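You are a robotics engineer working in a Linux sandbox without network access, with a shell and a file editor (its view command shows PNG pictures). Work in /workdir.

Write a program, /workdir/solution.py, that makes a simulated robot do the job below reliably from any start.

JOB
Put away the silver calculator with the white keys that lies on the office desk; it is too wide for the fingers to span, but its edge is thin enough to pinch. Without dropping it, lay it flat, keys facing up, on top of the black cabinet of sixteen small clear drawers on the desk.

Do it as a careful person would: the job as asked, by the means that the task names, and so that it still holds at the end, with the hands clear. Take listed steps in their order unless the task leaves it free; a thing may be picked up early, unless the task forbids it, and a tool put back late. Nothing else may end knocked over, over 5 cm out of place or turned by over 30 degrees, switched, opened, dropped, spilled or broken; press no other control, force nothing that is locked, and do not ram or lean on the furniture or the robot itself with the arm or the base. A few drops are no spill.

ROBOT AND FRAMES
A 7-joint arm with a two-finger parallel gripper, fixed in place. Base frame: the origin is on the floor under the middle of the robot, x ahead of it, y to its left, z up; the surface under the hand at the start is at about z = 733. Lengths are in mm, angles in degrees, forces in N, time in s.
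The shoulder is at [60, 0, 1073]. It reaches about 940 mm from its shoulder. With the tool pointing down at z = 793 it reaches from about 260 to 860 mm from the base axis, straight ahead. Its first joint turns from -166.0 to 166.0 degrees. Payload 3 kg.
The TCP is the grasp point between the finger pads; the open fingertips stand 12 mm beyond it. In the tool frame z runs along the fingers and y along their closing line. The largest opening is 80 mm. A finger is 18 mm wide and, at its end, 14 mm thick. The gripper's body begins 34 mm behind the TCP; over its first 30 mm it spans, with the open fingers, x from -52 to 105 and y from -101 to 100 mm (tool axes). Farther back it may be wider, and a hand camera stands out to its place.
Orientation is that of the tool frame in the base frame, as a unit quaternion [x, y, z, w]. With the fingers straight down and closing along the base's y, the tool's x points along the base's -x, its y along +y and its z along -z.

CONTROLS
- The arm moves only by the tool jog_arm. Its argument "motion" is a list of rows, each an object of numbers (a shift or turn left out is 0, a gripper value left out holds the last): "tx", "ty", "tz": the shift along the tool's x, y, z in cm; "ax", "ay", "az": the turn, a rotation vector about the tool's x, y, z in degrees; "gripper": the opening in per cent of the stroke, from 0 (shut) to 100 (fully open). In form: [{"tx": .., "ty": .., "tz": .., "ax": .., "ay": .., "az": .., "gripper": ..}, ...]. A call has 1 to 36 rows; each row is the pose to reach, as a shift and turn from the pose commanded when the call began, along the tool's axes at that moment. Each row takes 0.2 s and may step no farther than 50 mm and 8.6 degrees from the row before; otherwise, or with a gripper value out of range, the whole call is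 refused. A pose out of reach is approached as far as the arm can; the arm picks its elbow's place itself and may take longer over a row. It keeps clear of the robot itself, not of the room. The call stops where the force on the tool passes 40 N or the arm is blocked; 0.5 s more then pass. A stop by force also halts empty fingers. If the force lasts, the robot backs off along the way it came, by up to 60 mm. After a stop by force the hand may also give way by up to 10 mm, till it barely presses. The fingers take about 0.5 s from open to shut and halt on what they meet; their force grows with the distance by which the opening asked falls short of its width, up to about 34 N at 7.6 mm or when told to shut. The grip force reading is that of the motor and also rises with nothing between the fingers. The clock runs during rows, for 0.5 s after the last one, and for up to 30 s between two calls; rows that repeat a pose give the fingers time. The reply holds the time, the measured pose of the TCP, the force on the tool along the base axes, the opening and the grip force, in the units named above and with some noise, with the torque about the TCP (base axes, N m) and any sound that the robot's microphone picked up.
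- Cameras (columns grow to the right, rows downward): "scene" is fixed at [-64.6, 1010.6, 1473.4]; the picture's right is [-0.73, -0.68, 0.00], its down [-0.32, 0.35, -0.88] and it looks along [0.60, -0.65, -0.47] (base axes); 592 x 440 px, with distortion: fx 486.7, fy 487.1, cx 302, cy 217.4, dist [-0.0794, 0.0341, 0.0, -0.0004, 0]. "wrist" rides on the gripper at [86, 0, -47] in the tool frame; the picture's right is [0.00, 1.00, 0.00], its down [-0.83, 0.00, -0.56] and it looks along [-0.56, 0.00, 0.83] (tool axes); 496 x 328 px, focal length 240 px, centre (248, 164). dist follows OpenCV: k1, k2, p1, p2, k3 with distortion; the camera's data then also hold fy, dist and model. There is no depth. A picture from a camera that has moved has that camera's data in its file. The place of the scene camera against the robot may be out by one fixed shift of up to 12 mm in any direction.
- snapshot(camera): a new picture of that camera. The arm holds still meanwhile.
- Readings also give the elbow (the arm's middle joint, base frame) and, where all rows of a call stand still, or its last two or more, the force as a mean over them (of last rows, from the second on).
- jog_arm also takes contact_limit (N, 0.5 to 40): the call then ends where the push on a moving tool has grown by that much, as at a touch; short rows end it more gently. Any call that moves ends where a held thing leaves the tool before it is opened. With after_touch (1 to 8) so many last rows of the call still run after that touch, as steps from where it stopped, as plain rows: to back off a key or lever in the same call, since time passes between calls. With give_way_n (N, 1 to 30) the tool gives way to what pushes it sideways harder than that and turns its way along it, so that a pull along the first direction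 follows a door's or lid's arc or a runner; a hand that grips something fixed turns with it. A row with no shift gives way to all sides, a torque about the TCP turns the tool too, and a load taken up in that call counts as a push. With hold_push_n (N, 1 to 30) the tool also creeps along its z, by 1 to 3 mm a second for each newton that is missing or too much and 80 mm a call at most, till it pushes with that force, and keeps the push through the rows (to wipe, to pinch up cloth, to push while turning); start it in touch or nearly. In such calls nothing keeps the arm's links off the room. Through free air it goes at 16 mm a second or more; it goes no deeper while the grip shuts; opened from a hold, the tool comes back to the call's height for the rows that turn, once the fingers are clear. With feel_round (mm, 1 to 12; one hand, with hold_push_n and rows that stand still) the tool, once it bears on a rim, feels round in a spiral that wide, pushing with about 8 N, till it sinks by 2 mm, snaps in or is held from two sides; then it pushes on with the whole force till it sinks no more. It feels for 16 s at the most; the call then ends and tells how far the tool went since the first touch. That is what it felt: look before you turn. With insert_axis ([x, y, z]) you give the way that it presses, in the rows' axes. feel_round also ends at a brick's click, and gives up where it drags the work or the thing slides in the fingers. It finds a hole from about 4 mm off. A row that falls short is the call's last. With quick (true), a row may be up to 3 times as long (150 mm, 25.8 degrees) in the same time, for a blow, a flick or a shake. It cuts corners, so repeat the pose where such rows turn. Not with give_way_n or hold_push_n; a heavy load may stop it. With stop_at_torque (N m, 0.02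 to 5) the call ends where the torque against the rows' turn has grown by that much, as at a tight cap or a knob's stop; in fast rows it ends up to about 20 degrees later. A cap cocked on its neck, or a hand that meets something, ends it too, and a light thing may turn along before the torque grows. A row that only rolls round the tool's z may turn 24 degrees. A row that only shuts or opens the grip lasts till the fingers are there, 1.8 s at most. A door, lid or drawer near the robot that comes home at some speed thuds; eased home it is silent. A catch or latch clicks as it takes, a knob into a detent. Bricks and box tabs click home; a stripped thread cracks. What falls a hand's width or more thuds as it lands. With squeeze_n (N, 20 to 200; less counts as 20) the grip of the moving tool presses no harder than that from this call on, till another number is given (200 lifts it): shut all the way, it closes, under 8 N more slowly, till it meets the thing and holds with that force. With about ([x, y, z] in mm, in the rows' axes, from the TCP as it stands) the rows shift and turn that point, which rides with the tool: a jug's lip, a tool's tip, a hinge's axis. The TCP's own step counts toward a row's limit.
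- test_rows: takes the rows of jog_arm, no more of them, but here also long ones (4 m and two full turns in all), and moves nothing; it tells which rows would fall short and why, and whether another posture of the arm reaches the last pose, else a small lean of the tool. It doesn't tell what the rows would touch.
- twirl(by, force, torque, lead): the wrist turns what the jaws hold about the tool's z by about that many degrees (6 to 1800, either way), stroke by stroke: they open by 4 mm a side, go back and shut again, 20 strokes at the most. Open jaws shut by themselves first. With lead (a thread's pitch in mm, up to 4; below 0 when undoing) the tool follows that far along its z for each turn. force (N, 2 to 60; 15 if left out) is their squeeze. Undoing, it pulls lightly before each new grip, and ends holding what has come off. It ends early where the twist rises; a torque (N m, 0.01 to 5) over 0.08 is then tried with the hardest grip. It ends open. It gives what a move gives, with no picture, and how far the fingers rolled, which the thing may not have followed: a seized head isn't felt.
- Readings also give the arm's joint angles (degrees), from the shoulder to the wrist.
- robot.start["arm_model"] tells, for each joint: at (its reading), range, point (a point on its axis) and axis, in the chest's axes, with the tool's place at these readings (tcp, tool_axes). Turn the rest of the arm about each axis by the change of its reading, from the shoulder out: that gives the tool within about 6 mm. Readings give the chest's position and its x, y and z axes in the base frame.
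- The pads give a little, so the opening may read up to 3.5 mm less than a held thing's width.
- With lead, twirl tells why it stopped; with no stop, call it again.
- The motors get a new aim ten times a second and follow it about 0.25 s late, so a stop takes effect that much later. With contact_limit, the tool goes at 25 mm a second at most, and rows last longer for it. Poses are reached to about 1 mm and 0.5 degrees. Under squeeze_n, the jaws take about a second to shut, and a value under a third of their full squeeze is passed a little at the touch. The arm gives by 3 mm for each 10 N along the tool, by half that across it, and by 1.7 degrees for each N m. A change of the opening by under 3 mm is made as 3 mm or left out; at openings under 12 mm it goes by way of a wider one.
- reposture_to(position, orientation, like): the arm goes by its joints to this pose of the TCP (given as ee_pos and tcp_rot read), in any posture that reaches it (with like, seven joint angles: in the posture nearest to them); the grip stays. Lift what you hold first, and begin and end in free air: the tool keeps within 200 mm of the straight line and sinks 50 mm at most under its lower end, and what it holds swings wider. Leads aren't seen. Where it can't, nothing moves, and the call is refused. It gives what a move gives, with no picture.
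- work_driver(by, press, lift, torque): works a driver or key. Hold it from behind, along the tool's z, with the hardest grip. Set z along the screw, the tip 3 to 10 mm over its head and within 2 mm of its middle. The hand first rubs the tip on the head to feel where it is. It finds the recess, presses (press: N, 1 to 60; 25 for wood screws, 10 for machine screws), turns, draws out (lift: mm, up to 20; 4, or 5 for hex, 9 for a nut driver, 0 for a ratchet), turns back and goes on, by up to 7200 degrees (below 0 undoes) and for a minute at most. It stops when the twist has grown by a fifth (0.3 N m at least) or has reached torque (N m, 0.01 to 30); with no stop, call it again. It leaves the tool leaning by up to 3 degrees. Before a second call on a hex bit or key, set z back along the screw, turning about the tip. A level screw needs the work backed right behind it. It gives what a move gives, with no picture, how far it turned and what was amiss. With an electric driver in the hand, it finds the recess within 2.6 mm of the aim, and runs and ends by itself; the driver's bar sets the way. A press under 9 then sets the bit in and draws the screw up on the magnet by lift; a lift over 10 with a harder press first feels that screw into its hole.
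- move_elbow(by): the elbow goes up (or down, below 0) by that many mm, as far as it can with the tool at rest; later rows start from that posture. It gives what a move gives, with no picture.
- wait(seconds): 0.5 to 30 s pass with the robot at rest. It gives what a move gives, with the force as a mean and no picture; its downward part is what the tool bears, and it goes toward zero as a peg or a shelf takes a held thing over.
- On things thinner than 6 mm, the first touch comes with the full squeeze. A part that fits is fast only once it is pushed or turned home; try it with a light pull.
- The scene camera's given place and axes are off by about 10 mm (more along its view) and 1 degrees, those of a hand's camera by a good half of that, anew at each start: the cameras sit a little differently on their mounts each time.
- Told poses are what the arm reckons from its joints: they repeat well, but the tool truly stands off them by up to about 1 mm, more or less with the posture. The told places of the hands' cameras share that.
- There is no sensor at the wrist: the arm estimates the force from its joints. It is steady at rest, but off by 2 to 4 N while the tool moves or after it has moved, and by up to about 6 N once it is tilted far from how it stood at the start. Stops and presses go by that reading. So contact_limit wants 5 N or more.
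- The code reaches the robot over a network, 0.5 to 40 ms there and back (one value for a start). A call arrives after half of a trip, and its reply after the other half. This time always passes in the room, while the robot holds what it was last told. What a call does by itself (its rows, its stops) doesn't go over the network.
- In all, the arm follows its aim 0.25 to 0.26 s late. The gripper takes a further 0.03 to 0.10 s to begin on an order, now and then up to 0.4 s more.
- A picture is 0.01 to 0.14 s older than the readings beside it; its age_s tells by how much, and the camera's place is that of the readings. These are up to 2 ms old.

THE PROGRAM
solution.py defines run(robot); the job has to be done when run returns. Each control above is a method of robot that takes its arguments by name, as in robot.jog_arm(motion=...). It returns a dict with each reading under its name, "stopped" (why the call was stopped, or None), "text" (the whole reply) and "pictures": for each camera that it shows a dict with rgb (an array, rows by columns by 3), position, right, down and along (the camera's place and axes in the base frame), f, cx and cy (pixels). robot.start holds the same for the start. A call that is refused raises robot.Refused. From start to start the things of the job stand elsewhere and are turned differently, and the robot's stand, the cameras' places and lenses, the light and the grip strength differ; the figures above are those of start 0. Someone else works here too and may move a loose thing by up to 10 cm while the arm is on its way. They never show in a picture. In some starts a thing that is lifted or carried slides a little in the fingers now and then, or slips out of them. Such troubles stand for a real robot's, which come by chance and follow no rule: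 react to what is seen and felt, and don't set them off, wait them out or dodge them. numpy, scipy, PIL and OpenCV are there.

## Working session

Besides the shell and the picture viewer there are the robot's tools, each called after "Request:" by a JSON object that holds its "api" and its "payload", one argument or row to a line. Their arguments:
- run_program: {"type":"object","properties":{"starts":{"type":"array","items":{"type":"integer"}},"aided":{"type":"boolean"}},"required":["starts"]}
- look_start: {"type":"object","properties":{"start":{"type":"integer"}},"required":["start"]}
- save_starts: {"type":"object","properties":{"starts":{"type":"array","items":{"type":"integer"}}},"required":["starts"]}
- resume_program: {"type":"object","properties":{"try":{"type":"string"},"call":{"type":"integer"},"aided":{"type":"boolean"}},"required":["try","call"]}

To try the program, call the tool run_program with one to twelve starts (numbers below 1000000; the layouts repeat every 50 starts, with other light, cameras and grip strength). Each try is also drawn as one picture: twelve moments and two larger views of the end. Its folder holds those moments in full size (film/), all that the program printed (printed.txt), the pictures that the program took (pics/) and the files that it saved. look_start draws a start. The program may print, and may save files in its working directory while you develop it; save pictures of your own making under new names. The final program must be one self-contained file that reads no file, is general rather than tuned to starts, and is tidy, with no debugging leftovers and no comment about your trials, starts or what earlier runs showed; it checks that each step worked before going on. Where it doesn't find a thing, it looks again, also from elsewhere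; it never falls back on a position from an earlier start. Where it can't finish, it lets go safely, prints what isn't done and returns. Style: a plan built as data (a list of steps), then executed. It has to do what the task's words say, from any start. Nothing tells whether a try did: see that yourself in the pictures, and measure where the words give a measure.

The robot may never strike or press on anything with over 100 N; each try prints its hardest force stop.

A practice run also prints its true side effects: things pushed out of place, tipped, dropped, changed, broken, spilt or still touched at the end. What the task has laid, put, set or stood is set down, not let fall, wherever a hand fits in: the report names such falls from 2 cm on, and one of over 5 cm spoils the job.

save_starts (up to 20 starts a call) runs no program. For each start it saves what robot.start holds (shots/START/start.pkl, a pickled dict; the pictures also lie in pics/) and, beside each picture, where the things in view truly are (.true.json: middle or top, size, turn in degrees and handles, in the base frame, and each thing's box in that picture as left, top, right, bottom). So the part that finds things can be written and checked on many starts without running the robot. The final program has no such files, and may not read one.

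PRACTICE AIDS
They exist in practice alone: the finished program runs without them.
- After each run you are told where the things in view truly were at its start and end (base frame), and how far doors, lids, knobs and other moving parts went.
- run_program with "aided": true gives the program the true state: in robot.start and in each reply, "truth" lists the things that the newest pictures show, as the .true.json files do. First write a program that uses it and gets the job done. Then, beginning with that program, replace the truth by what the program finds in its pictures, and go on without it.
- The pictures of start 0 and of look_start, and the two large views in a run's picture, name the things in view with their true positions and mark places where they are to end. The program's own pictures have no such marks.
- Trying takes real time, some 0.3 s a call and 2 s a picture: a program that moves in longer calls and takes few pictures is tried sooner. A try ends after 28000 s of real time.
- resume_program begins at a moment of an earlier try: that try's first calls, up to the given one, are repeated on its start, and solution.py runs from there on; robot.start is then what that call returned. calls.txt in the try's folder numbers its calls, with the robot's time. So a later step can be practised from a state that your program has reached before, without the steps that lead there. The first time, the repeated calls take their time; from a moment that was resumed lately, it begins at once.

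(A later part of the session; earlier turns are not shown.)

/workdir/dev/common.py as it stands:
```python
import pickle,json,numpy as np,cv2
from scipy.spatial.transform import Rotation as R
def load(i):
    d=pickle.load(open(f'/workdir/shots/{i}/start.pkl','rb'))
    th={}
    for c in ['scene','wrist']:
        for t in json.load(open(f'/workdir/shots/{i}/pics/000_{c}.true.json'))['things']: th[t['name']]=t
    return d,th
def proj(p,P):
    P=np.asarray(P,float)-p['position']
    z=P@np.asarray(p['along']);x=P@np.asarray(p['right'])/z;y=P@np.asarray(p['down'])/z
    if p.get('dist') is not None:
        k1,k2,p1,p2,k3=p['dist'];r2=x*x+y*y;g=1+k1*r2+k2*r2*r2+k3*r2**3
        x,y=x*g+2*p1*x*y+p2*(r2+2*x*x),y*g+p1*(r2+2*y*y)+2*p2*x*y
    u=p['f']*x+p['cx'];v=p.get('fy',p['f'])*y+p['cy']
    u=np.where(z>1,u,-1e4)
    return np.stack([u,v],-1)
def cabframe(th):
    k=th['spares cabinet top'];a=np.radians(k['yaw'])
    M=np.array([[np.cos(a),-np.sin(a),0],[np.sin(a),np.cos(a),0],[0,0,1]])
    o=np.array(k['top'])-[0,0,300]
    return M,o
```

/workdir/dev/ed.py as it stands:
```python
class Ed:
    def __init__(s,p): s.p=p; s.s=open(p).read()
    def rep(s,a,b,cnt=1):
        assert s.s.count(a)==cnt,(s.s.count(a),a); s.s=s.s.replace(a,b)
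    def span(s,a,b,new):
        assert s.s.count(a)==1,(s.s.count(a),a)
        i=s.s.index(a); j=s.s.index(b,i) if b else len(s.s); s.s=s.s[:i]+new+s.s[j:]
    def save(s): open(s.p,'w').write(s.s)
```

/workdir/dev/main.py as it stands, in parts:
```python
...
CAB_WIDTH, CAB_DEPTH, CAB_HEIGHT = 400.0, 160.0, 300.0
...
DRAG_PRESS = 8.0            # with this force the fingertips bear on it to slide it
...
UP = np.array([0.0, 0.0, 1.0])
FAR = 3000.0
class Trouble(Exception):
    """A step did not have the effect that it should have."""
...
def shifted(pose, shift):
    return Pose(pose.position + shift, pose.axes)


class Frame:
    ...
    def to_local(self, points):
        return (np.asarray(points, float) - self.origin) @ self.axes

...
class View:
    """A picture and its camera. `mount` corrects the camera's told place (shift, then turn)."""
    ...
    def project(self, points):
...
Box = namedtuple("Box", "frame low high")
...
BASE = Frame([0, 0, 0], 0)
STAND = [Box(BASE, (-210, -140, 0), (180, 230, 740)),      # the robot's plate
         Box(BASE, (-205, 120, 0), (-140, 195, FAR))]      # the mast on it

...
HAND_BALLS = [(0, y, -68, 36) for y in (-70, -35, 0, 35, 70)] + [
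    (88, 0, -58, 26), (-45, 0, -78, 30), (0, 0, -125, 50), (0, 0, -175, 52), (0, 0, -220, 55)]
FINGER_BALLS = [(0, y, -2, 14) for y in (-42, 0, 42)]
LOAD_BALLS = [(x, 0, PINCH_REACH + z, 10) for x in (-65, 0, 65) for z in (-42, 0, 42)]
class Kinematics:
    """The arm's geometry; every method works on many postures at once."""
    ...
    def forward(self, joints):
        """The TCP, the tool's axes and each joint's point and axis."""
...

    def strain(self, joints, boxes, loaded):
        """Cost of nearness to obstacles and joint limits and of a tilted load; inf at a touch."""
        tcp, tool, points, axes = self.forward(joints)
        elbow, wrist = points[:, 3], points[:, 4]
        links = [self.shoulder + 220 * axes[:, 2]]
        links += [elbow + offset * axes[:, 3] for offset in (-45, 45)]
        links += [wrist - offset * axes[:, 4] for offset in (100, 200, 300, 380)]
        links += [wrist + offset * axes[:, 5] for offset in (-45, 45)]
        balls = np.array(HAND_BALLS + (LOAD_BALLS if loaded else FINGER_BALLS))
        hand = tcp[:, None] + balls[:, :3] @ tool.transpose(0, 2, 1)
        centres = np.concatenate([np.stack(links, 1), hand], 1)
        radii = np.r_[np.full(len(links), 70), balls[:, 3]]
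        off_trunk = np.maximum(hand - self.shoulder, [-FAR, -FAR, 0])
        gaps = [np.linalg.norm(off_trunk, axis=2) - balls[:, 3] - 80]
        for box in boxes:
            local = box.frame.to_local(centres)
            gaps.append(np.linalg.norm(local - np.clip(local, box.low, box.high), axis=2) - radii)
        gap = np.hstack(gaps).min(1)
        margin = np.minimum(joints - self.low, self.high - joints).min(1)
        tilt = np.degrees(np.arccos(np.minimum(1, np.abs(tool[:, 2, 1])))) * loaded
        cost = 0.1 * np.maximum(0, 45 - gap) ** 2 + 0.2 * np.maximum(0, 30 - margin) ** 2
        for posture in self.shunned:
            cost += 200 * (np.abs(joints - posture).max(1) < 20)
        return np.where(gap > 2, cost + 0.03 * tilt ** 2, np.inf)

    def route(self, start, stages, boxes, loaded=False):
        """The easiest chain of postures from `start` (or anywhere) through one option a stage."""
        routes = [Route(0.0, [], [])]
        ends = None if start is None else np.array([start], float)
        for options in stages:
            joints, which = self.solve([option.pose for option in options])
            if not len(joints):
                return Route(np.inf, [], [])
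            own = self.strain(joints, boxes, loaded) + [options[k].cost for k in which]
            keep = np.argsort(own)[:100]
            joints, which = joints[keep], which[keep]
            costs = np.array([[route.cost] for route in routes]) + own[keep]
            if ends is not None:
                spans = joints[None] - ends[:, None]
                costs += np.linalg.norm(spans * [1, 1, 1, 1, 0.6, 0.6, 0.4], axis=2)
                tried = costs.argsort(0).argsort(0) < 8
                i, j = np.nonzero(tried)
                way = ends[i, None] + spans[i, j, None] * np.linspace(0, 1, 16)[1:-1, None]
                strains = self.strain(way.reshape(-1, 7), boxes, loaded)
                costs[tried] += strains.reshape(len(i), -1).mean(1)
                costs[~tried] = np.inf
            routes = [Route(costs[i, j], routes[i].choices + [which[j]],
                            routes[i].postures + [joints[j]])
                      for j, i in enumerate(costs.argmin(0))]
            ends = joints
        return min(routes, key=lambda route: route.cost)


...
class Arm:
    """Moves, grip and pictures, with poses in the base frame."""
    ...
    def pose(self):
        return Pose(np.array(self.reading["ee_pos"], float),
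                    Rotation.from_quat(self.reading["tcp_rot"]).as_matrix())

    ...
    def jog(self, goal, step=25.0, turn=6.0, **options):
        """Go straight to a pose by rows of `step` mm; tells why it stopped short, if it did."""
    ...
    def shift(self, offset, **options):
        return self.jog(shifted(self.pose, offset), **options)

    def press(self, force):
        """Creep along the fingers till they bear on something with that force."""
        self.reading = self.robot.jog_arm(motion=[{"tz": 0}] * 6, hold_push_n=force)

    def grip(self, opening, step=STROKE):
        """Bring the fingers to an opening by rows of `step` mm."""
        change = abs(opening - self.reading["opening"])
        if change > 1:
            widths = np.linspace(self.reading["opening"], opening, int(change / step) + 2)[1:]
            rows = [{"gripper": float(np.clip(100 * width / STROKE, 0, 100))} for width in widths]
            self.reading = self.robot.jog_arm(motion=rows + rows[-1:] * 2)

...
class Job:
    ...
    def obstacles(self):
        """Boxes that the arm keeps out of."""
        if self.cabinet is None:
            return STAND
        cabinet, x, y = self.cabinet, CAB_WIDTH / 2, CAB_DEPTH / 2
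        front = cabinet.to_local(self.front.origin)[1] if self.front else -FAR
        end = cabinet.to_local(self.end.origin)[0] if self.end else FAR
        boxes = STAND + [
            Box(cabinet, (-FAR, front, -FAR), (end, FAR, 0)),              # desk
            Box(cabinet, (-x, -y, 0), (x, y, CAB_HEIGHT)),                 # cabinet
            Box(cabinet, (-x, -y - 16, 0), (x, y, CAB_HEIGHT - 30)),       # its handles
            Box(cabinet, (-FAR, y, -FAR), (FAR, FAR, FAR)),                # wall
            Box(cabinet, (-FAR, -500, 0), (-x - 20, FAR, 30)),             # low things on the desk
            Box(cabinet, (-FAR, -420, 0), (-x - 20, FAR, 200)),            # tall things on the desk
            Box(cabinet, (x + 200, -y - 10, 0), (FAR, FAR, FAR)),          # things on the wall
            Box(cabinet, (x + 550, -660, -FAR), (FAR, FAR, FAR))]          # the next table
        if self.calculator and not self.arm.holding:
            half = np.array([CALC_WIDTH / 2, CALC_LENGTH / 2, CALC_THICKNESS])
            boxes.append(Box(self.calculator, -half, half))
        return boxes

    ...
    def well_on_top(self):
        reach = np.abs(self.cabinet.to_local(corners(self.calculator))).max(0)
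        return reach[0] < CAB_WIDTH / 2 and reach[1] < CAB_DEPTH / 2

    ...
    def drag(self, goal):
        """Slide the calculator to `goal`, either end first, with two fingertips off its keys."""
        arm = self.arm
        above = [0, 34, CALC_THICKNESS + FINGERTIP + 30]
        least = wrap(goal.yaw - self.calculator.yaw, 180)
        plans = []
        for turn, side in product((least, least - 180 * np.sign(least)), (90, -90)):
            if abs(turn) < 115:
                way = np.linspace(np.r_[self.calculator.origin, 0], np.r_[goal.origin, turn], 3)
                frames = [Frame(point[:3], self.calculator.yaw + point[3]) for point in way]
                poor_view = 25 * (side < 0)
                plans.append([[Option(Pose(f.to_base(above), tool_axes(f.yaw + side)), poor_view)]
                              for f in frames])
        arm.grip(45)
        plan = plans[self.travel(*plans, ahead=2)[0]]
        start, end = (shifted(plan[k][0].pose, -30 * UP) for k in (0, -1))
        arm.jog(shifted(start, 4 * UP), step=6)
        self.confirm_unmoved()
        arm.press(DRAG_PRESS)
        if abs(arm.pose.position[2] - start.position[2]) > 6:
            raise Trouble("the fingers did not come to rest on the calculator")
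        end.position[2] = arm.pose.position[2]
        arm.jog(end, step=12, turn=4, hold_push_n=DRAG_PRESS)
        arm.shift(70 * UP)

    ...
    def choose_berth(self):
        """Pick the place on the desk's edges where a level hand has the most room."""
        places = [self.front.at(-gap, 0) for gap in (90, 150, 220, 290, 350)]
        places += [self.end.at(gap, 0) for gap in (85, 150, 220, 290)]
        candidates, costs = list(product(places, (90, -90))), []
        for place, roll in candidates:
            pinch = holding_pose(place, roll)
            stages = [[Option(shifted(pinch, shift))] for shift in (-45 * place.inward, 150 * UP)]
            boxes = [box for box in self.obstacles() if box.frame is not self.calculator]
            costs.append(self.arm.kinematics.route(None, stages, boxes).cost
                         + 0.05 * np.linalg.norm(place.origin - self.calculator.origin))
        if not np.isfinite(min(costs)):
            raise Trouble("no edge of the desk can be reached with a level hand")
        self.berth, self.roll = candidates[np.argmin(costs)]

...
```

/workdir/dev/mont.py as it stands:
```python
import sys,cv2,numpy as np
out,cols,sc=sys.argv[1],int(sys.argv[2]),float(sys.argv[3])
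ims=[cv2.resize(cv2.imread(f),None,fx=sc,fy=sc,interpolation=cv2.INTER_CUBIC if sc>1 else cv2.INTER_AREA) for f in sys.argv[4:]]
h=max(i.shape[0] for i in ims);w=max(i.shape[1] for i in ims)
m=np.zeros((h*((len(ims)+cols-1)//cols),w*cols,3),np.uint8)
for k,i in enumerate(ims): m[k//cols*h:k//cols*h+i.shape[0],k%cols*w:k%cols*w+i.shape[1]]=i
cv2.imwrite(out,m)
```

```bash
cd /workdir && cat > dev/lg.sh <<'EOF'
#!/bin/bash
# lg.sh RUN FROM [TO]
sed -n "/$2/,${3:+/$3/}${3:-\$}p" runs/$1/log.txt 2>/dev/null | cut -c1-${W:-170} | tr -s ' '
EOF
cat > dev/lg.sh <<'EOF'
#!/bin/bash
if [ -n "$3" ]; then R="/$2/,/$3/p"; else R="/$2/,\$p"; fi
sed -n "$R" runs/$1/log.txt | tr -s ' ' | sed 's/reposture_to/rep/;s/jog_arm/jog/' | cut -c1-${W:-170}
EOF
chmod +x dev/lg.sh; dev/lg.sh 010_start7 '> calibrate' '> measure the cab'; dev/lg.sh 010_start7 '> set it down'; dev/lg.sh 010_start0 '> push it fully' | grep -v -E ' (jog|rep) '; head -3 runs/010_start12/log.txt; grep -h inhand runs/010_start*/log.txt | awk 'NR%3==0'; grep -c REFUSED runs/010*/log.txt | tr '\n' ' '; python dev/mont.py /tmp/m.png 2 1 shots/12/pics/000_scene.png shots/12/pics/000_wrist.png
```

```text
> calibrate the hand camera
 rep 10.4 [331.5, 61.5, 882.6] F [0.5, 0.1, 0.2] op 79.9 0.1 q [-25 -22 39 168 32 47 12] 
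 rep 14.0 [386.7, 67.8, 871.6] F [0.1, 0.2, 1.1] op 79.9 0.0 q [-30 7 41 144 -5 65 4] 
 REFUSED rep it found no way there; nothing moved [337.5 50.7 882. ] [-102. 49. 107. 166. -67. 68. -12.]
 REFUSED rep it found no way there; nothing moved [337.5 50.7 882. ] [-92. 93. 96. 164. -86. 110. -4.]
 rep 17.3 [386.2, 67.4, 931.1] F [0.1, 0.5, 1.1] op 79.9 0.0 q [-30 -4 41 143 2 74 -2] 
 rep 19.7 [408.1, 17.1, 1055.6] F [-0.8, -0.8, -1.0] op 79.9 0.1 q [ 25 -38 -21 154 -14 62 -62] 
 rep 21.6 [335.6, 50.7, 881.5] F [0.8, -0.5, 0.9] op 79.9 0.1 q [ 44 -21 -35 168 -30 46 -14] 
 mount [-2.61, 6.55, -3.77, -0.75, -0.16, -0.3] 0.33
 calc err [-0.1 -0.5 1.2] 0.1 true in cab [ -78.5 -542.8 17.5] -62
> measure the cabinet
> set it down across the top's front edge
 jog 103.6 [812.0, -88.4, 1067.5] F [-1.3, 1.0, -0.3] op 16.3 30.1 q [ 16 26 -24 99 149 22 -53] 
 jog 106.7 [811.6, -88.9, 1067.1] F [-0.3, 0.3, -0.6] op 56.4 0.1 q [ 16 26 -24 99 149 22 -53] 
 jog 108.2 [811.8, -88.9, 1053.7] F [1.2, 0.7, 0.5] op 56.2 0.1 q [ 16 27 -25 100 150 24 -54] 
 jog 110.5 [742.3, -91.2, 1054.1] F [0.6, 1.1, -0.5] op 56.2 0.0 q [ 18 15 -27 116 153 28 -62] 
 calc err [ -3.8 0.1 -48.8] 179.5 true in cab [ 80.3 -60.2 358.8] -90
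> push it fully onto the top
 rep 115.5 [756.0, -91.3, 1164.7] F [-0.4, 0.2, -0.6] op 56.2 0.1 q [ 106 -20 -111 112 -25 17 -175] 
 match calc 0.88 [ 843.5 -87.7 1035.2] -176.4
 jog 118.5 [756.0, -91.6, 1165.0] F [-0.5, 0.4, -0.5] op 79.9 0.1 q [ 106 -20 -111 112 -25 17 -175] 
 rep 123.2 [769.3, -91.6, 1108.9] F [0.2, -0.6, -1.4] op 79.9 0.0 q [ -31 18 26 100 -5 40 -188] 
 jog 125.9 [769.0, -90.1, 1054.6] F [0.4, -0.3, -0.8] op 79.9 0.0 q [ -31 21 25 104 -7 33 -186] 
 match calc 0.11 [ 844.2 -85.9 1035.2] -177.2
 TROUBLE the calculator has been moved
 jog 128.8 [768.0, -90.5, 1125.1] F [-0.3, -0.3, -2.0] op 79.9 0.0 q [ -32 17 26 98 -5 42 -188] 
> find the calculator
 rep 134.0 [530.7, -104.4, 1108.4] F [-0.2, -0.7, 0.6] op 79.9 0.0 q [-43 11 33 98 -4 106 4] 
 match calc 0.41 [ 479.4 -575.7 735.2] -121.9
 rep 140.9 [756.3, -91.4, 1165.4] F [-0.7, 0.1, -1.2] op 79.9 0.1 q [ -73 19 68 112 -24 17 -176] 
 match calc 0.87 [ 928.6 -112.9 1035.2] -175.8
 calc err [-0.4 0.1 1.2] 0.2 true in cab [108.9 21.6 308.8] -89
> push it fully onto the top
 rep 143.4 [756.3, -91.6, 1165.4] F [-0.8, 0.2, -1.1] op 79.9 0.0 q [ -73 19 68 112 -24 17 -176] 
 match calc 0.87 [ 928.6 -113.1 1035.2] -175.8
 calc err [-0.4 -0.1 1.2] 0.2 true in cab [108.9 21.6 308.8] -89
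> push it fully onto the top
 match calc 0.86 [ 545.8 557.1 1033.4] 7.5
 match calc 0.18 [ 528.5 574.1 1033.4] 5.0
 TROUBLE the calculator has been moved
> find the calculator
 match calc 0.33 [-124.7 691.5 733.4] 148.4
 match calc 0.86 [ 619.7 506.5 1033.4] 8.0
 calc err [0.7 0.5 0.4] 1.0 true in cab [ 59.3 2.6 309.6] 90
> push it fully onto the top
 match calc 0.86 [ 619.7 506.5 1033.4] 8.0
 calc err [0.7 0.5 0.4] 1.0 true in cab [ 59.3 2.6 309.6] 90
> find the cabinet
    match cab 0.91 [ 53.9 897.5 725.4] 1.4
  cab err [ 0.9 -6.6 -2.4] -0.6
  inhand [-0.6  1.  36.4] yaw 0 tilt 1
  inhand [ 0.   1.6 36.6] yaw 0 tilt 24
  inhand [ 0.6  1.2 35.6] yaw 0 tilt 0
  inhand [-1.8  0.8 36. ] yaw 0 tilt 16
  inhand [ 0.2  1.2 35.4] yaw 0 tilt 15
  inhand [-1.7  1.  35.9] yaw 0 tilt 1
  inhand [ 0.1  2.1 36.3] yaw 0 tilt 16
runs/010_start0/log.txt:0 runs/010_start1/log.txt:0 runs/010_start10/log.txt:0 runs/010_start12/log.txt:0 runs/010_start13/log.txt:0 runs/010_start7/log.txt:2 runs/010_start8/log.txt:0 runs/010_start9/log.txt:0 
```

View /tmp/m.png

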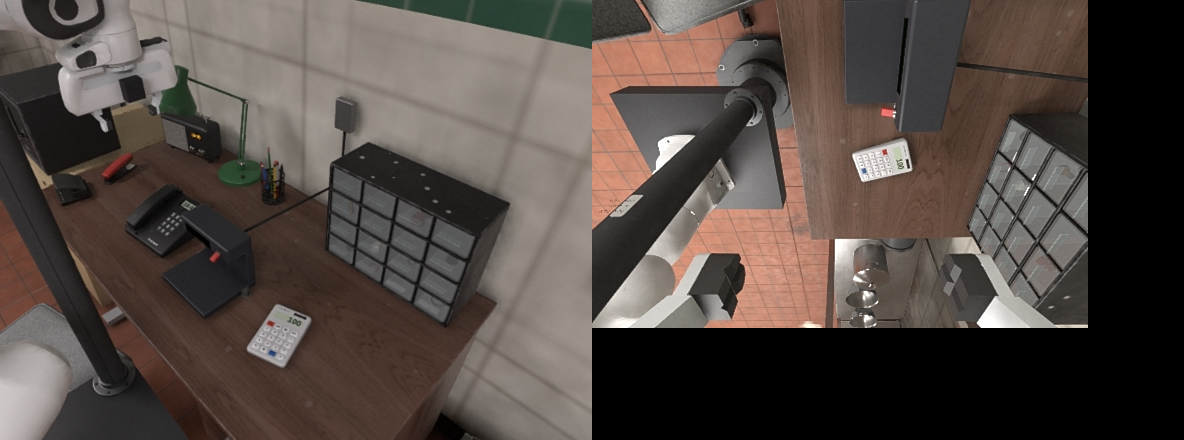

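```bash
cd /workdir && W=200 dev/lg.sh 010_start7 '> line the' '> set it'; cat > /tmp/g.py <<'EOF'
import sys; sys.path.insert(0,'dev')
from common import load
from main import *
np.set_printoptions(suppress=True,precision=0,linewidth=200)
hs=np.hstack
for i in range(35):
    d,th=load(i); K=Kinematics(d); q=np.array([d['joint angles']]); G=[]
    def spy(a): r=hs(a); G.append(r); return r
    np.hstack=spy; K.strain(q,STAND,False); np.hstack=hs
    g=G[-1][0]
    if g.min()<60: print(i,q[0],np.array(d['ee_pos']),round(g.min()),g.argmin())
EOF
python /tmp/g.py
```

```text
> line the calculator up with the edge
 rep 37.4 [390.8, 60.4, 908.3] F [0.7, 0.3, 1.2] op 79.9 0.1 q [ 44 0 -33 143 0 70 0] 
 match calc 0.91 [346.9 53.5 735.2] -149.9
 jog 40.8 [391.4, 60.3, 908.3] F [0.3, 0.1, 1.5] op 45.1 0.1 q [ 44 0 -33 143 0 70 0] 
 rep 43.5 [363.9, 24.4, 795.5] F [0.2, -0.1, -0.6] op 45.1 0.1 q [ 82 17 -59 165 67 16 18] 
 jog 45.1 [364.2, 23.9, 768.7] F [-0.4, -0.3, -0.2] op 45.1 0.1 q [ 72 24 -47 161 82 17 5] 
 match calc 0.83 [347.5 53.5 735.2] -149.9
 jog 47.4 [363.5, 23.4, 765.3] F [-1.0, -1.7, -1.0] op 45.1 0.1 q [ 71 25 -46 160 84 18 4] stopped in row 4: the force on the tool passed its limit at 40 N (the readings are from after the stop); the 
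 jog 52.1 [420.2, -215.8, 765.4] F [-0.3, 2.3, 5.0] op 45.1 0.0 q [ 31 37 -50 143 70 29 -82] 
 jog 53.2 [419.9, -215.6, 832.5] F [0.4, 0.3, 0.6] op 45.1 0.0 q [ 46 28 -68 148 54 33 -71] 
 rep 55.7 [386.0, -220.0, 914.4] F [0.0, 0.0, 0.3] op 45.1 0.1 q [ 29 -1 -63 142 -1 58 1] 
 match calc 0.92 [ 385.1 -215.1 735.2] -87.9
 calc err [ 0.1 -0.1 1.2] 0.1 true in cab [ 186.7 -526.4 8.8] -1
> push it part way over the edge
 jog 58.6 [386.1, -219.7, 914.3] F [0.0, 0.1, 0.4] op 79.9 0.0 q [ 29 -1 -63 142 -1 58 1] 
 rep 63.2 [382.1, -145.8, 806.1] F [0.4, -0.5, -0.5] op 79.9 0.1 q [ 53 22 -64 158 61 22 -160] 
 jog 65.9 [382.0, -146.5, 752.0] F [-1.2, -0.1, -0.2] op 79.9 0.1 q [ 37 32 -44 152 80 22 -174] 
 match calc 0.81 [ 383.9 -216.3 735.2] -88.9
 jog 70.9 [385.2, -212.2, 751.9] F [-0.3, -0.2, -1.8] op 79.9 0.0 q [ 29 36 -47 147 77 26 -180] 
 jog 71.6 [384.6, -204.2, 752.0] F [1.2, -1.2, -0.5] op 79.9 0.0 q [ 31 36 -47 148 78 26 -180] 
 jog 72.8 [385.1, -204.1, 812.3] F [0.9, 0.2, -1.1] op 79.9 0.2 q [ 45 26 -65 153 60 28 -167] 
 rep 77.3 [388.4, -273.9, 914.7] F [0.2, 0.4, -0.1] op 79.9 0.0 q [ 21 9 -61 136 9 60 -7] 
 match calc 0.92 [ 388. -270.8 735.2] -87.4
 calc err [-0. 0.2 1.2] 0.6 true in cab [ 242.8 -525.9 8.8] -1
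> pinch its overhanging side
 jog 80.3 [388.4, -273.7, 914.5] F [0.3, 0.4, -0.1] op 64.1 0.1 q [ 21 9 -61 136 9 60 -7] 
 rep 83.1 [390.1, -327.1, 914.7] F [1.6, 1.0, 1.9] op 64.1 0.0 q [-50 50 -14 87 40 132 -72] 
 rep 84.6 [391.8, -355.1, 745.4] F [0.0, -0.6, 1.8] op 64.1 0.1 q [-56 78 -9 60 40 129 -72] 
 jog 87.7 [389.1, -306.8, 745.3] F [1.5, -0.5, 1.2] op 64.1 0.1 q [-52 70 -9 78 39 122 -77] 
 jog 89.4 [389.0, -306.7, 745.1] F [1.4, -0.5, 1.1] op 30.0 0.0 q [-52 70 -9 77 39 122 -77] 
 jog 92.0 [389.1, -306.7, 744.4] F [1.5, -0.4, 1.2] op 16.3 30.3 q [-52 70 -9 78 39 122 -77] 
 inhand [-0.2 1.7 35.7] yaw 0 tilt 1
> lift it
 jog 95.7 [389.4, -306.8, 896.0] F [-0.6, 0.1, -0.2] op 16.3 30.5 q [-50 49 -12 91 40 128 -73] 
 inhand [ 0.1 1.9 35.8] yaw 0 tilt 0
> carry it to the cabinet
 rep 97.8 [578.4, -139.3, 1064.6] F [0.3, 0.5, -1.1] op 16.3 30.0 q [-24 20 -16 116 77 109 -48] 
 rep 100.7 [811.5, -89.8, 1102.0] F [0.7, 0.8, -1.8] op 16.3 30.6 q [ 15 23 -23 98 144 19 -49] 
 inhand [ 0.2 1.2 35.4] yaw 0 tilt 15
> set it down across the top's front edge
3 [-16. -41.  -6. 126.  -4.  95. -21.] [ 349. -144. 1274.] 19 37
12 [ 35. -42.  68. 100.  38.  97. 102.] [-280.  396. 1232.] -52 39
13 [ 74. -30.  22. 117.  11.  91.  94.] [ -42.  390. 1266.] 41 38
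16 [ 66.  -8.  41.  97.   5.  90. 107.] [-127.  487. 1268.] 28 39
22 [101.  -9.  14. 108.   2.  81. 115.] [-169.  459. 1214.] 20 39
24 [ 49. -23.  42. 105.  15.  92.  89.] [ -39.  457. 1276.] 27 39
31 [ 57. -16.  45. 109.  12.  82. 100.] [-107.  474. 1216.] 13 39
34 [  2. -34.   5. 128.   3.  86.   6.] [ 424.   58. 1230.] 42 37
```

```bash
cd /workdir && cat > /tmp/g2.py <<'EOF'
import sys; sys.path.insert(0,'dev')
from common import load
from main import *
np.set_printoptions(suppress=True,precision=0,linewidth=200)
n=0
for i in (12,31,3):
    d,th=load(i); K=Kinematics(d); q=np.array([d['joint angles']])
    tcp, tool, points, axes = K.forward(q)
    elbow, wrist = points[:, 3], points[:, 4]
    links = [K.shoulder + 220 * axes[:, 2]]
    links += [elbow + offset * axes[:, 3] for offset in (-45, 45)]
    links += [wrist - offset * axes[:, 4] for offset in (100, 200, 300, 380)]
    print(i,d['pictures']['scene']['position'],np.array(links)[:3,0].tolist(),d['elbow'])
    for c in ('scene','wrist'):
        v=View(d['pictures'][c]); im=np.ascontiguousarray(d['pictures'][c]['rgb'][...,::-1])
        for b in STAND:
            lo,hi=np.array(b.low,float),np.minimum(b.high,1500); lo[2]=730
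            for ax in range(3):
                for u in product((0,1),repeat=3):
                    if u[ax]: continue
                    a=np.where(u,hi,lo); e=a.copy(); e[ax]=hi[ax]
                    P=np.linspace(a,e,80); ok=(P-v.position)@v.axes[:,2]>50
                    for p in v.project(P[ok]): cv2.circle(im,tuple(np.clip(p,-999,9999).astype(int)),1,(0,255,0),-1)
        cv2.imwrite(f'/tmp/u{n}.png',im); n+=1
EOF
python /tmp/g2.py | cut -c1-300; python dev/mont.py /tmp/m.png 2 1 /tmp/u[0-5].png
```

```text
12 [ 442.  146. 1545.] [[-60.07020970188007, -84.50238123147717, 1236.6606046102877], [-102.00991095023096, -41.718828853066654, 1356.8897088659528], [-172.4015257992371, -49.28946333000427, 1301.3189194405727]] [-137.0, -46.1, 1329.0]
31 [-693.  651. 1477.] [[26.732147212316058, -51.640500494953265, 1284.1665884471213], [36.12550209190347, 13.158084252169132, 1401.4385156252126], [-50.30478035560024, -4.470726367212588, 1383.5673953695962]] [-7.0, 4.0, 1393.0]
3 [ 608.  771. 1554.] [[-77.67792385389383, 39.93587784607118, 1240.1489891423669], [-96.60186679458765, -10.680445402362793, 1363.164817470051], [-64.33313201901426, 73.08278058052986, 1369.6873284836527]] [-80.2, 30.9, 1366.0]
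```

View /tmp/m.png

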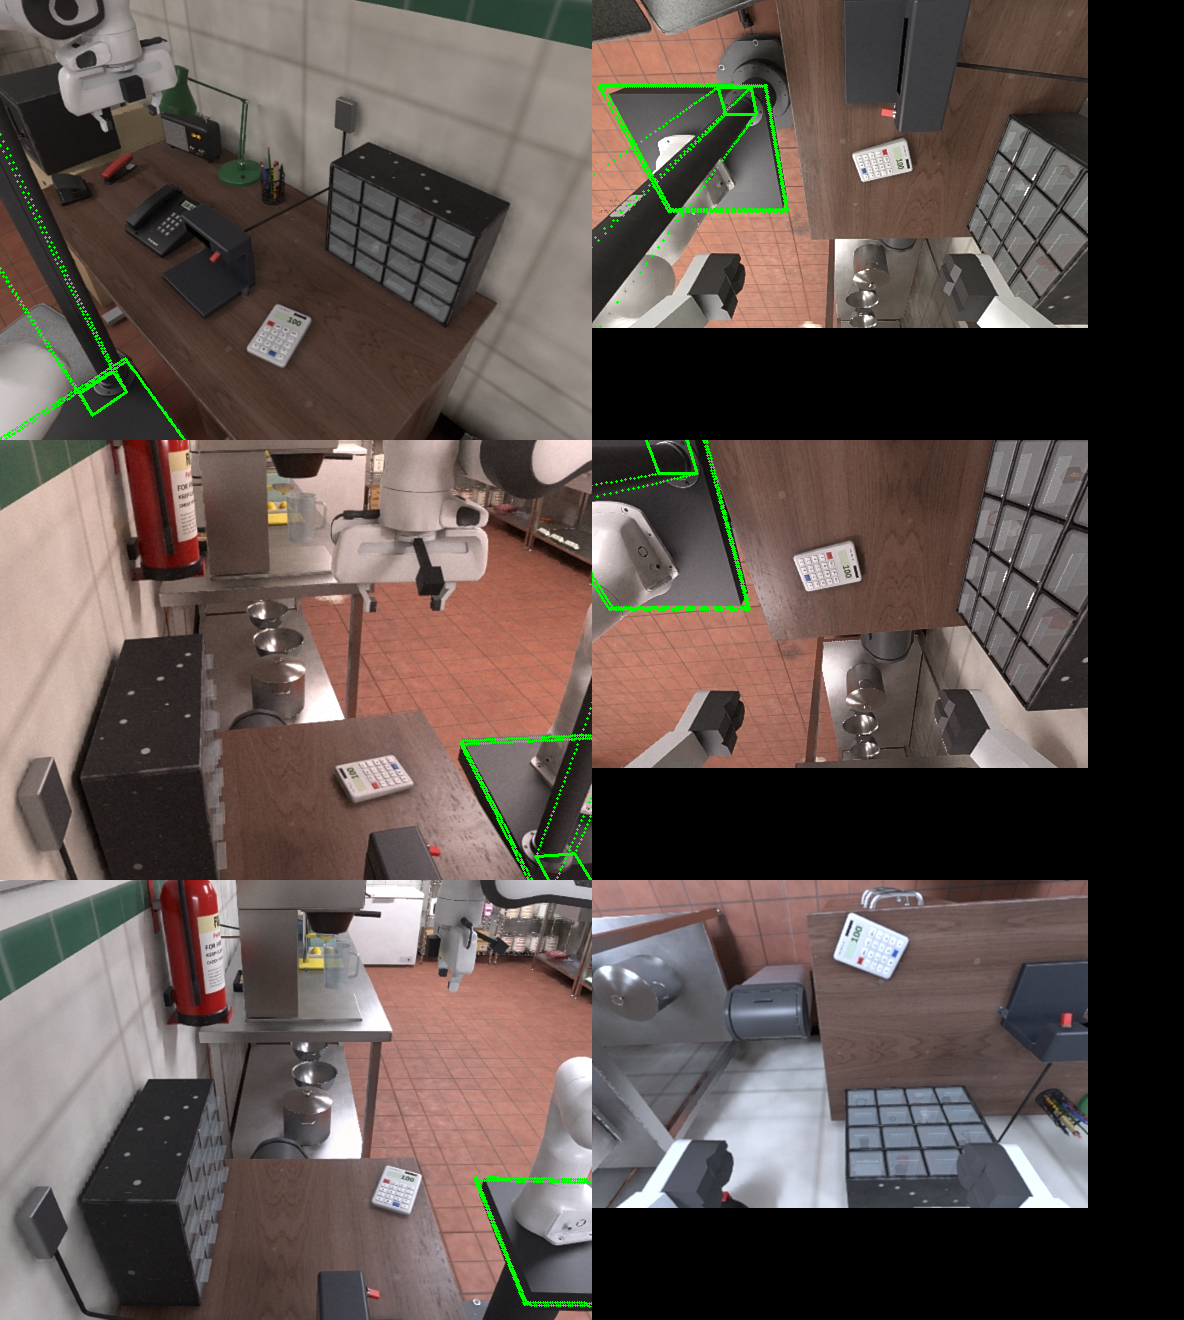

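```bash
cd /workdir && cat > /tmp/g3.py <<'EOF'
import sys; sys.path.insert(0,'dev')
from common import load
from main import *
import glob,pickle
n=0; c=[]
def add(name,p):
    v=View(p); zs=np.arange(750,1800,50); P=np.array([(-166,186,z) for z in zs],float)
    px=v.project(P); ok=((P-v.position)@v.axes[:,2]>50)&(px[:,0]>10)&(px[:,0]<p['rgb'].shape[1]-10)&(px[:,1]>0)&(px[:,1]<p['rgb'].shape[0])
    if ok.any(): c.append((zs[ok].max(),name,p,px[ok],zs[ok]))
for i in range(35):
    d,th=load(i)
    for k in ('scene','wrist'): add(f'{i}{k}',d['pictures'][k])
c.sort(key=lambda t:-t[0]); print([(int(t[0]),t[1]) for t in c[:10]])
for t in c[:4]:
    im=np.ascontiguousarray(t[2]['rgb'][...,::-1])
    for p,z in zip(t[3],t[4]):
        cv2.circle(im,tuple(p.astype(int)),2,(0,255,0),-1); cv2.putText(im,str(z),tuple(p.astype(int)+[22,4]),0,0.35,(0,255,255),1)
    cv2.imwrite(f'/tmp/u{n}.png',im); n+=1
EOF
python /tmp/g3.py | cut -c1-300; python dev/mont.py /tmp/m.png 2 1 /tmp/u[0-3].png
```

```text
[(1450, '5scene'), (1450, '13scene'), (1400, '1scene'), (1400, '22scene'), (1400, '23scene'), (1400, '24scene'), (1350, '16scene'), (1300, '4scene'), (1250, '12scene'), (1250, '20scene')]
```

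View /tmp/m.png

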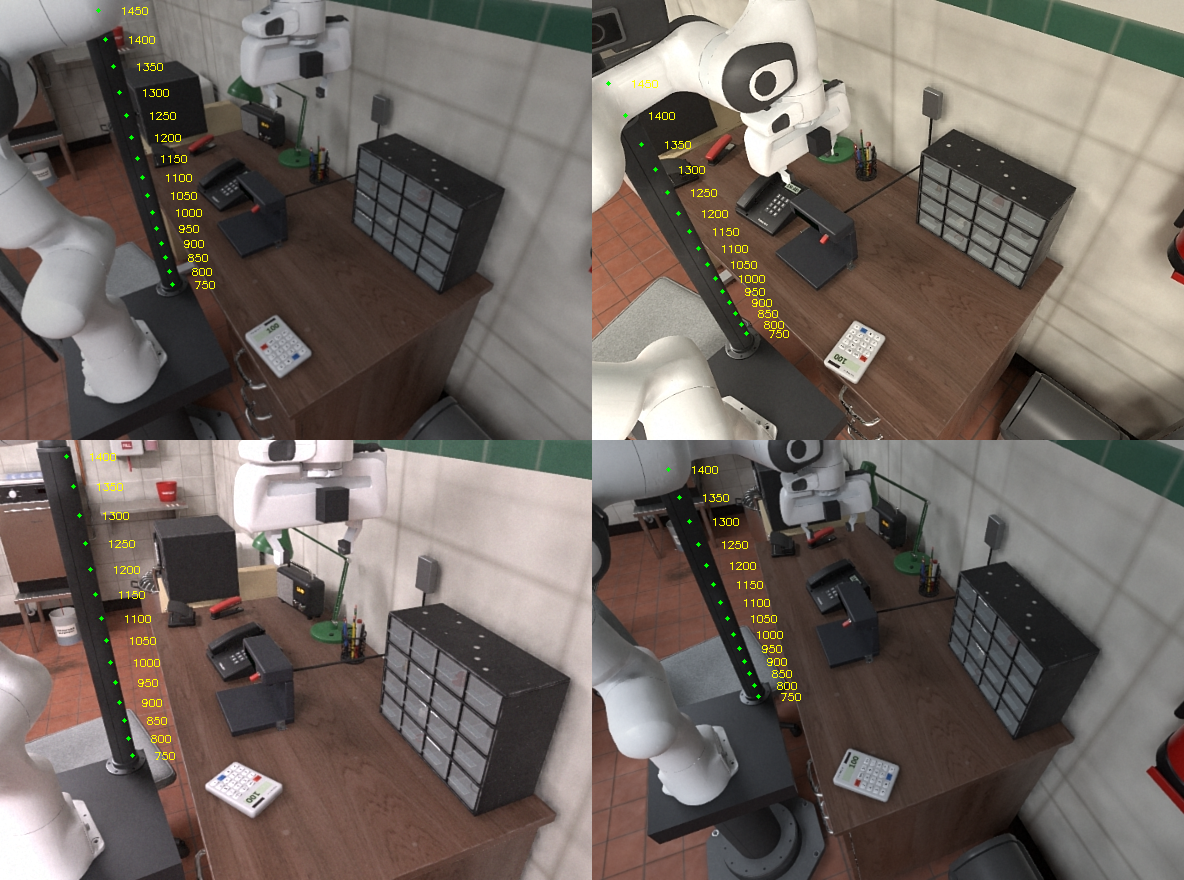

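```bash
cd /workdir && cat dev/main.py > solution.py && cat >> solution.py <<'EOF'

def run(robot):
    arm=Arm(robot)
    K=arm.kinematics
    def show(tag):
        r=arm.reading; _,_,p,a=K.forward(np.array([r['joint angles']]))
        print(tag,r['ee_pos'],r['wrist_force'],np.round(r['joint angles']),np.round(p[0,3]),np.round(p[0,4]),r['stopped'] if 'stopped' in r else '')
    show('start')
    s=np.array([400,0,0])@arm.pose.axes/10
    print(robot.test_rows(motion=[dict(tx=s[0]*k/4,ty=s[1]*k/4,tz=s[2]*k/4) for k in range(1,5)])['text'][:400])
    for k in range(4):
        st=arm.shift(np.array([70.,0,0]),step=4,contact_limit=8); show(k)
        if st: break
EOF
```

```text
(no output)
```

Request:
{"api": "run_program", "payload": {
  "starts": [12],
  "aided": true
}}

```text
start 12: the program ran to its end; ended at 14 s after 5 calls; force stops 0; side effects: none; picture: runs/011_start12/film.png
truly, at the start (base frame, mm): calculator middle [-8.0, 509.0, 733.0], turned 19.0 degrees; spares cabinet top top [55.0, 891.0, 1023.0], turned 2.0 degrees; bill lamp switch middle [-204.0, 481.0, 869.0], turned to -25.0 degrees (shut -25.0, open 25.0)
truly, at the end (base frame, mm): calculator middle [-8.0, 509.0, 733.0], turned 19.0 degrees; spares cabinet top top [55.0, 891.0, 1023.0], turned 2.0 degrees; bill lamp switch middle [-204.0, 481.0, 869.0], turned to -25.0 degrees (shut -25.0, open 25.0)
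truly, parts that move: bill lamp switch turns from -25 (shut) to 25 (open) degrees: -25 at the start, -25 to -25 on the way, -25 at the end
start [-280.4, 396.0, 1232.3] [0.0, 0.0, 0.0] [ 35. -42.  68. 100.  38.  97. 102.] [-137.  -46. 1329.] [-262.  310. 1439.] None
would fall short: row 3, 4 (row 3: the arm would meet the robot's body; short by 88.0 mm and 0.0 degrees; another posture of the arm reaches the last pose)
0 [-210.2, 395.9, 1232.3] [-0.9, 0.2, 0.5] [ 39. -43.  59. 108.  36.  96.  94.] [-127.  -62. 1333.] [-203.  308. 1439.] None
1 [-140.7, 396.0, 1232.5] [-1.6, 1.6, -0.2] [ 30. -54.  54. 113.  42. 102.  79.] [-170.  -57. 1298.] [-156.  309. 1439.] None
2 [-70.6, 395.6, 1232.3] [-1.0, 1.7, -0.9] [ -6. -86.  41. 113.  62. 132.  49.] [-245.   85. 1154.] [-128.  329. 1439.] None
3 [-67.5, 395.6, 1232.3] [-1.5, 1.9, -0.6] [ -6. -86.  41. 113.  62. 132.  48.] [-244.   86. 1155.] [-126.  329. 1439.] None
```

```bash
cd /workdir && python - <<'EOF'
import sys; sys.path.insert(0,'dev')
from ed import Ed
e=Ed('dev/main.py')
e.rep('Box(BASE, (-205, 120, 0), (-140, 195, FAR))]      # the mast on it','Box(BASE, (-192, 158, 0), (-144, 206, 1425))]     # the mast on it')
e.span('    def strain(self','    def route(self','''    def clearances(self, joints, boxes, loaded):
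        """How far the arm keeps from the robot's own trunk and stand, and from the boxes."""
        tcp, tool, points, axes = self.forward(joints)
        elbow, wrist = points[:, 3], points[:, 4]
        links = [self.shoulder + 220 * axes[:, 2]]
        links += [elbow + offset * axes[:, 3] for offset in (-45, 45)]
        links += [wrist - offset * axes[:, 4] for offset in (100, 200, 300, 380)]
        links += [wrist + offset * axes[:, 5] for offset in (-45, 45)]
        balls = np.array(HAND_BALLS + (LOAD_BALLS if loaded else FINGER_BALLS))
        hand = tcp[:, None] + balls[:, :3] @ tool.transpose(0, 2, 1)
        centres = np.concatenate([np.stack(links, 1), hand], 1)
        radii = np.r_[np.full(len(links), 70), balls[:, 3]]

        def gap(box):
            local = box.frame.to_local(centres)
            outside = local - np.clip(local, box.low, box.high)
            return (np.linalg.norm(outside, axis=2) - radii).min(1)

        off_trunk = np.maximum(hand - self.shoulder, [-FAR, -FAR, 0])
        trunk = (np.linalg.norm(off_trunk, axis=2) - balls[:, 3] - 80).min(1)
        return (np.min([trunk, *map(gap, STAND)], 0),
                np.min([np.full(len(joints), FAR), *map(gap, boxes)], 0))

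    def strain(self, joints, boxes, loaded, least_gap=2.0):
        """Cost of nearness to obstacles and joint limits and of a tilted load.

        Touching a box is ruled out; the robot keeps clear of its own body by itself.
        """
        own, room = self.clearances(joints, boxes, loaded)
        margin = np.minimum(joints - self.low, self.high - joints).min(1)
        cost = 0.1 * np.maximum(0, 45 - np.minimum(own, room)) ** 2
        cost += 0.2 * np.maximum(0, 30 - margin) ** 2
        for posture in self.shunned:
            cost += 200 * (np.abs(joints - posture).max(1) < 20)
        if loaded:
            upright = np.abs(self.forward(joints)[1][:, 2, 1])
            cost += 0.03 * np.degrees(np.arccos(np.minimum(1, upright))) ** 2
        return np.where(room > least_gap, cost, np.inf)

''')
e.rep('''        ends = None if start is None else np.array([start], float)
''','''        ends = None if start is None else np.array([start], float)
''')
e.rep('''                strains = self.strain(way.reshape(-1, 7), boxes, loaded)
''','''                least_gap = min(2, self.clearances(ends, boxes, loaded)[1].max() - 2)
                strains = self.strain(way.reshape(-1, 7), boxes, loaded, least_gap)
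''')
e.rep('''            return STAND
''','''            return []
''')
e.rep('boxes = STAND + [','boxes = [')
e.span('    def press(self, force):','    def grip(self','')
e.rep('''        arm.press(DRAG_PRESS)
        if abs(arm.pose.position[2] - start.position[2]) > 6:
            raise Trouble("the fingers did not come to rest on the calculator")
''','''        if not arm.jog(shifted(start, -6 * UP), step=0.4, contact_limit=5):
            raise Trouble("the fingers did not feel the calculator")
''')
e.rep('return reach[0] < CAB_WIDTH / 2 and','return reach[0] < CAB_WIDTH / 2 + 20 and')
e.save()
EOF
cat dev/main.py dev/wrap.py > solution.py; python -c "import solution"
```

```text
(no output)
```

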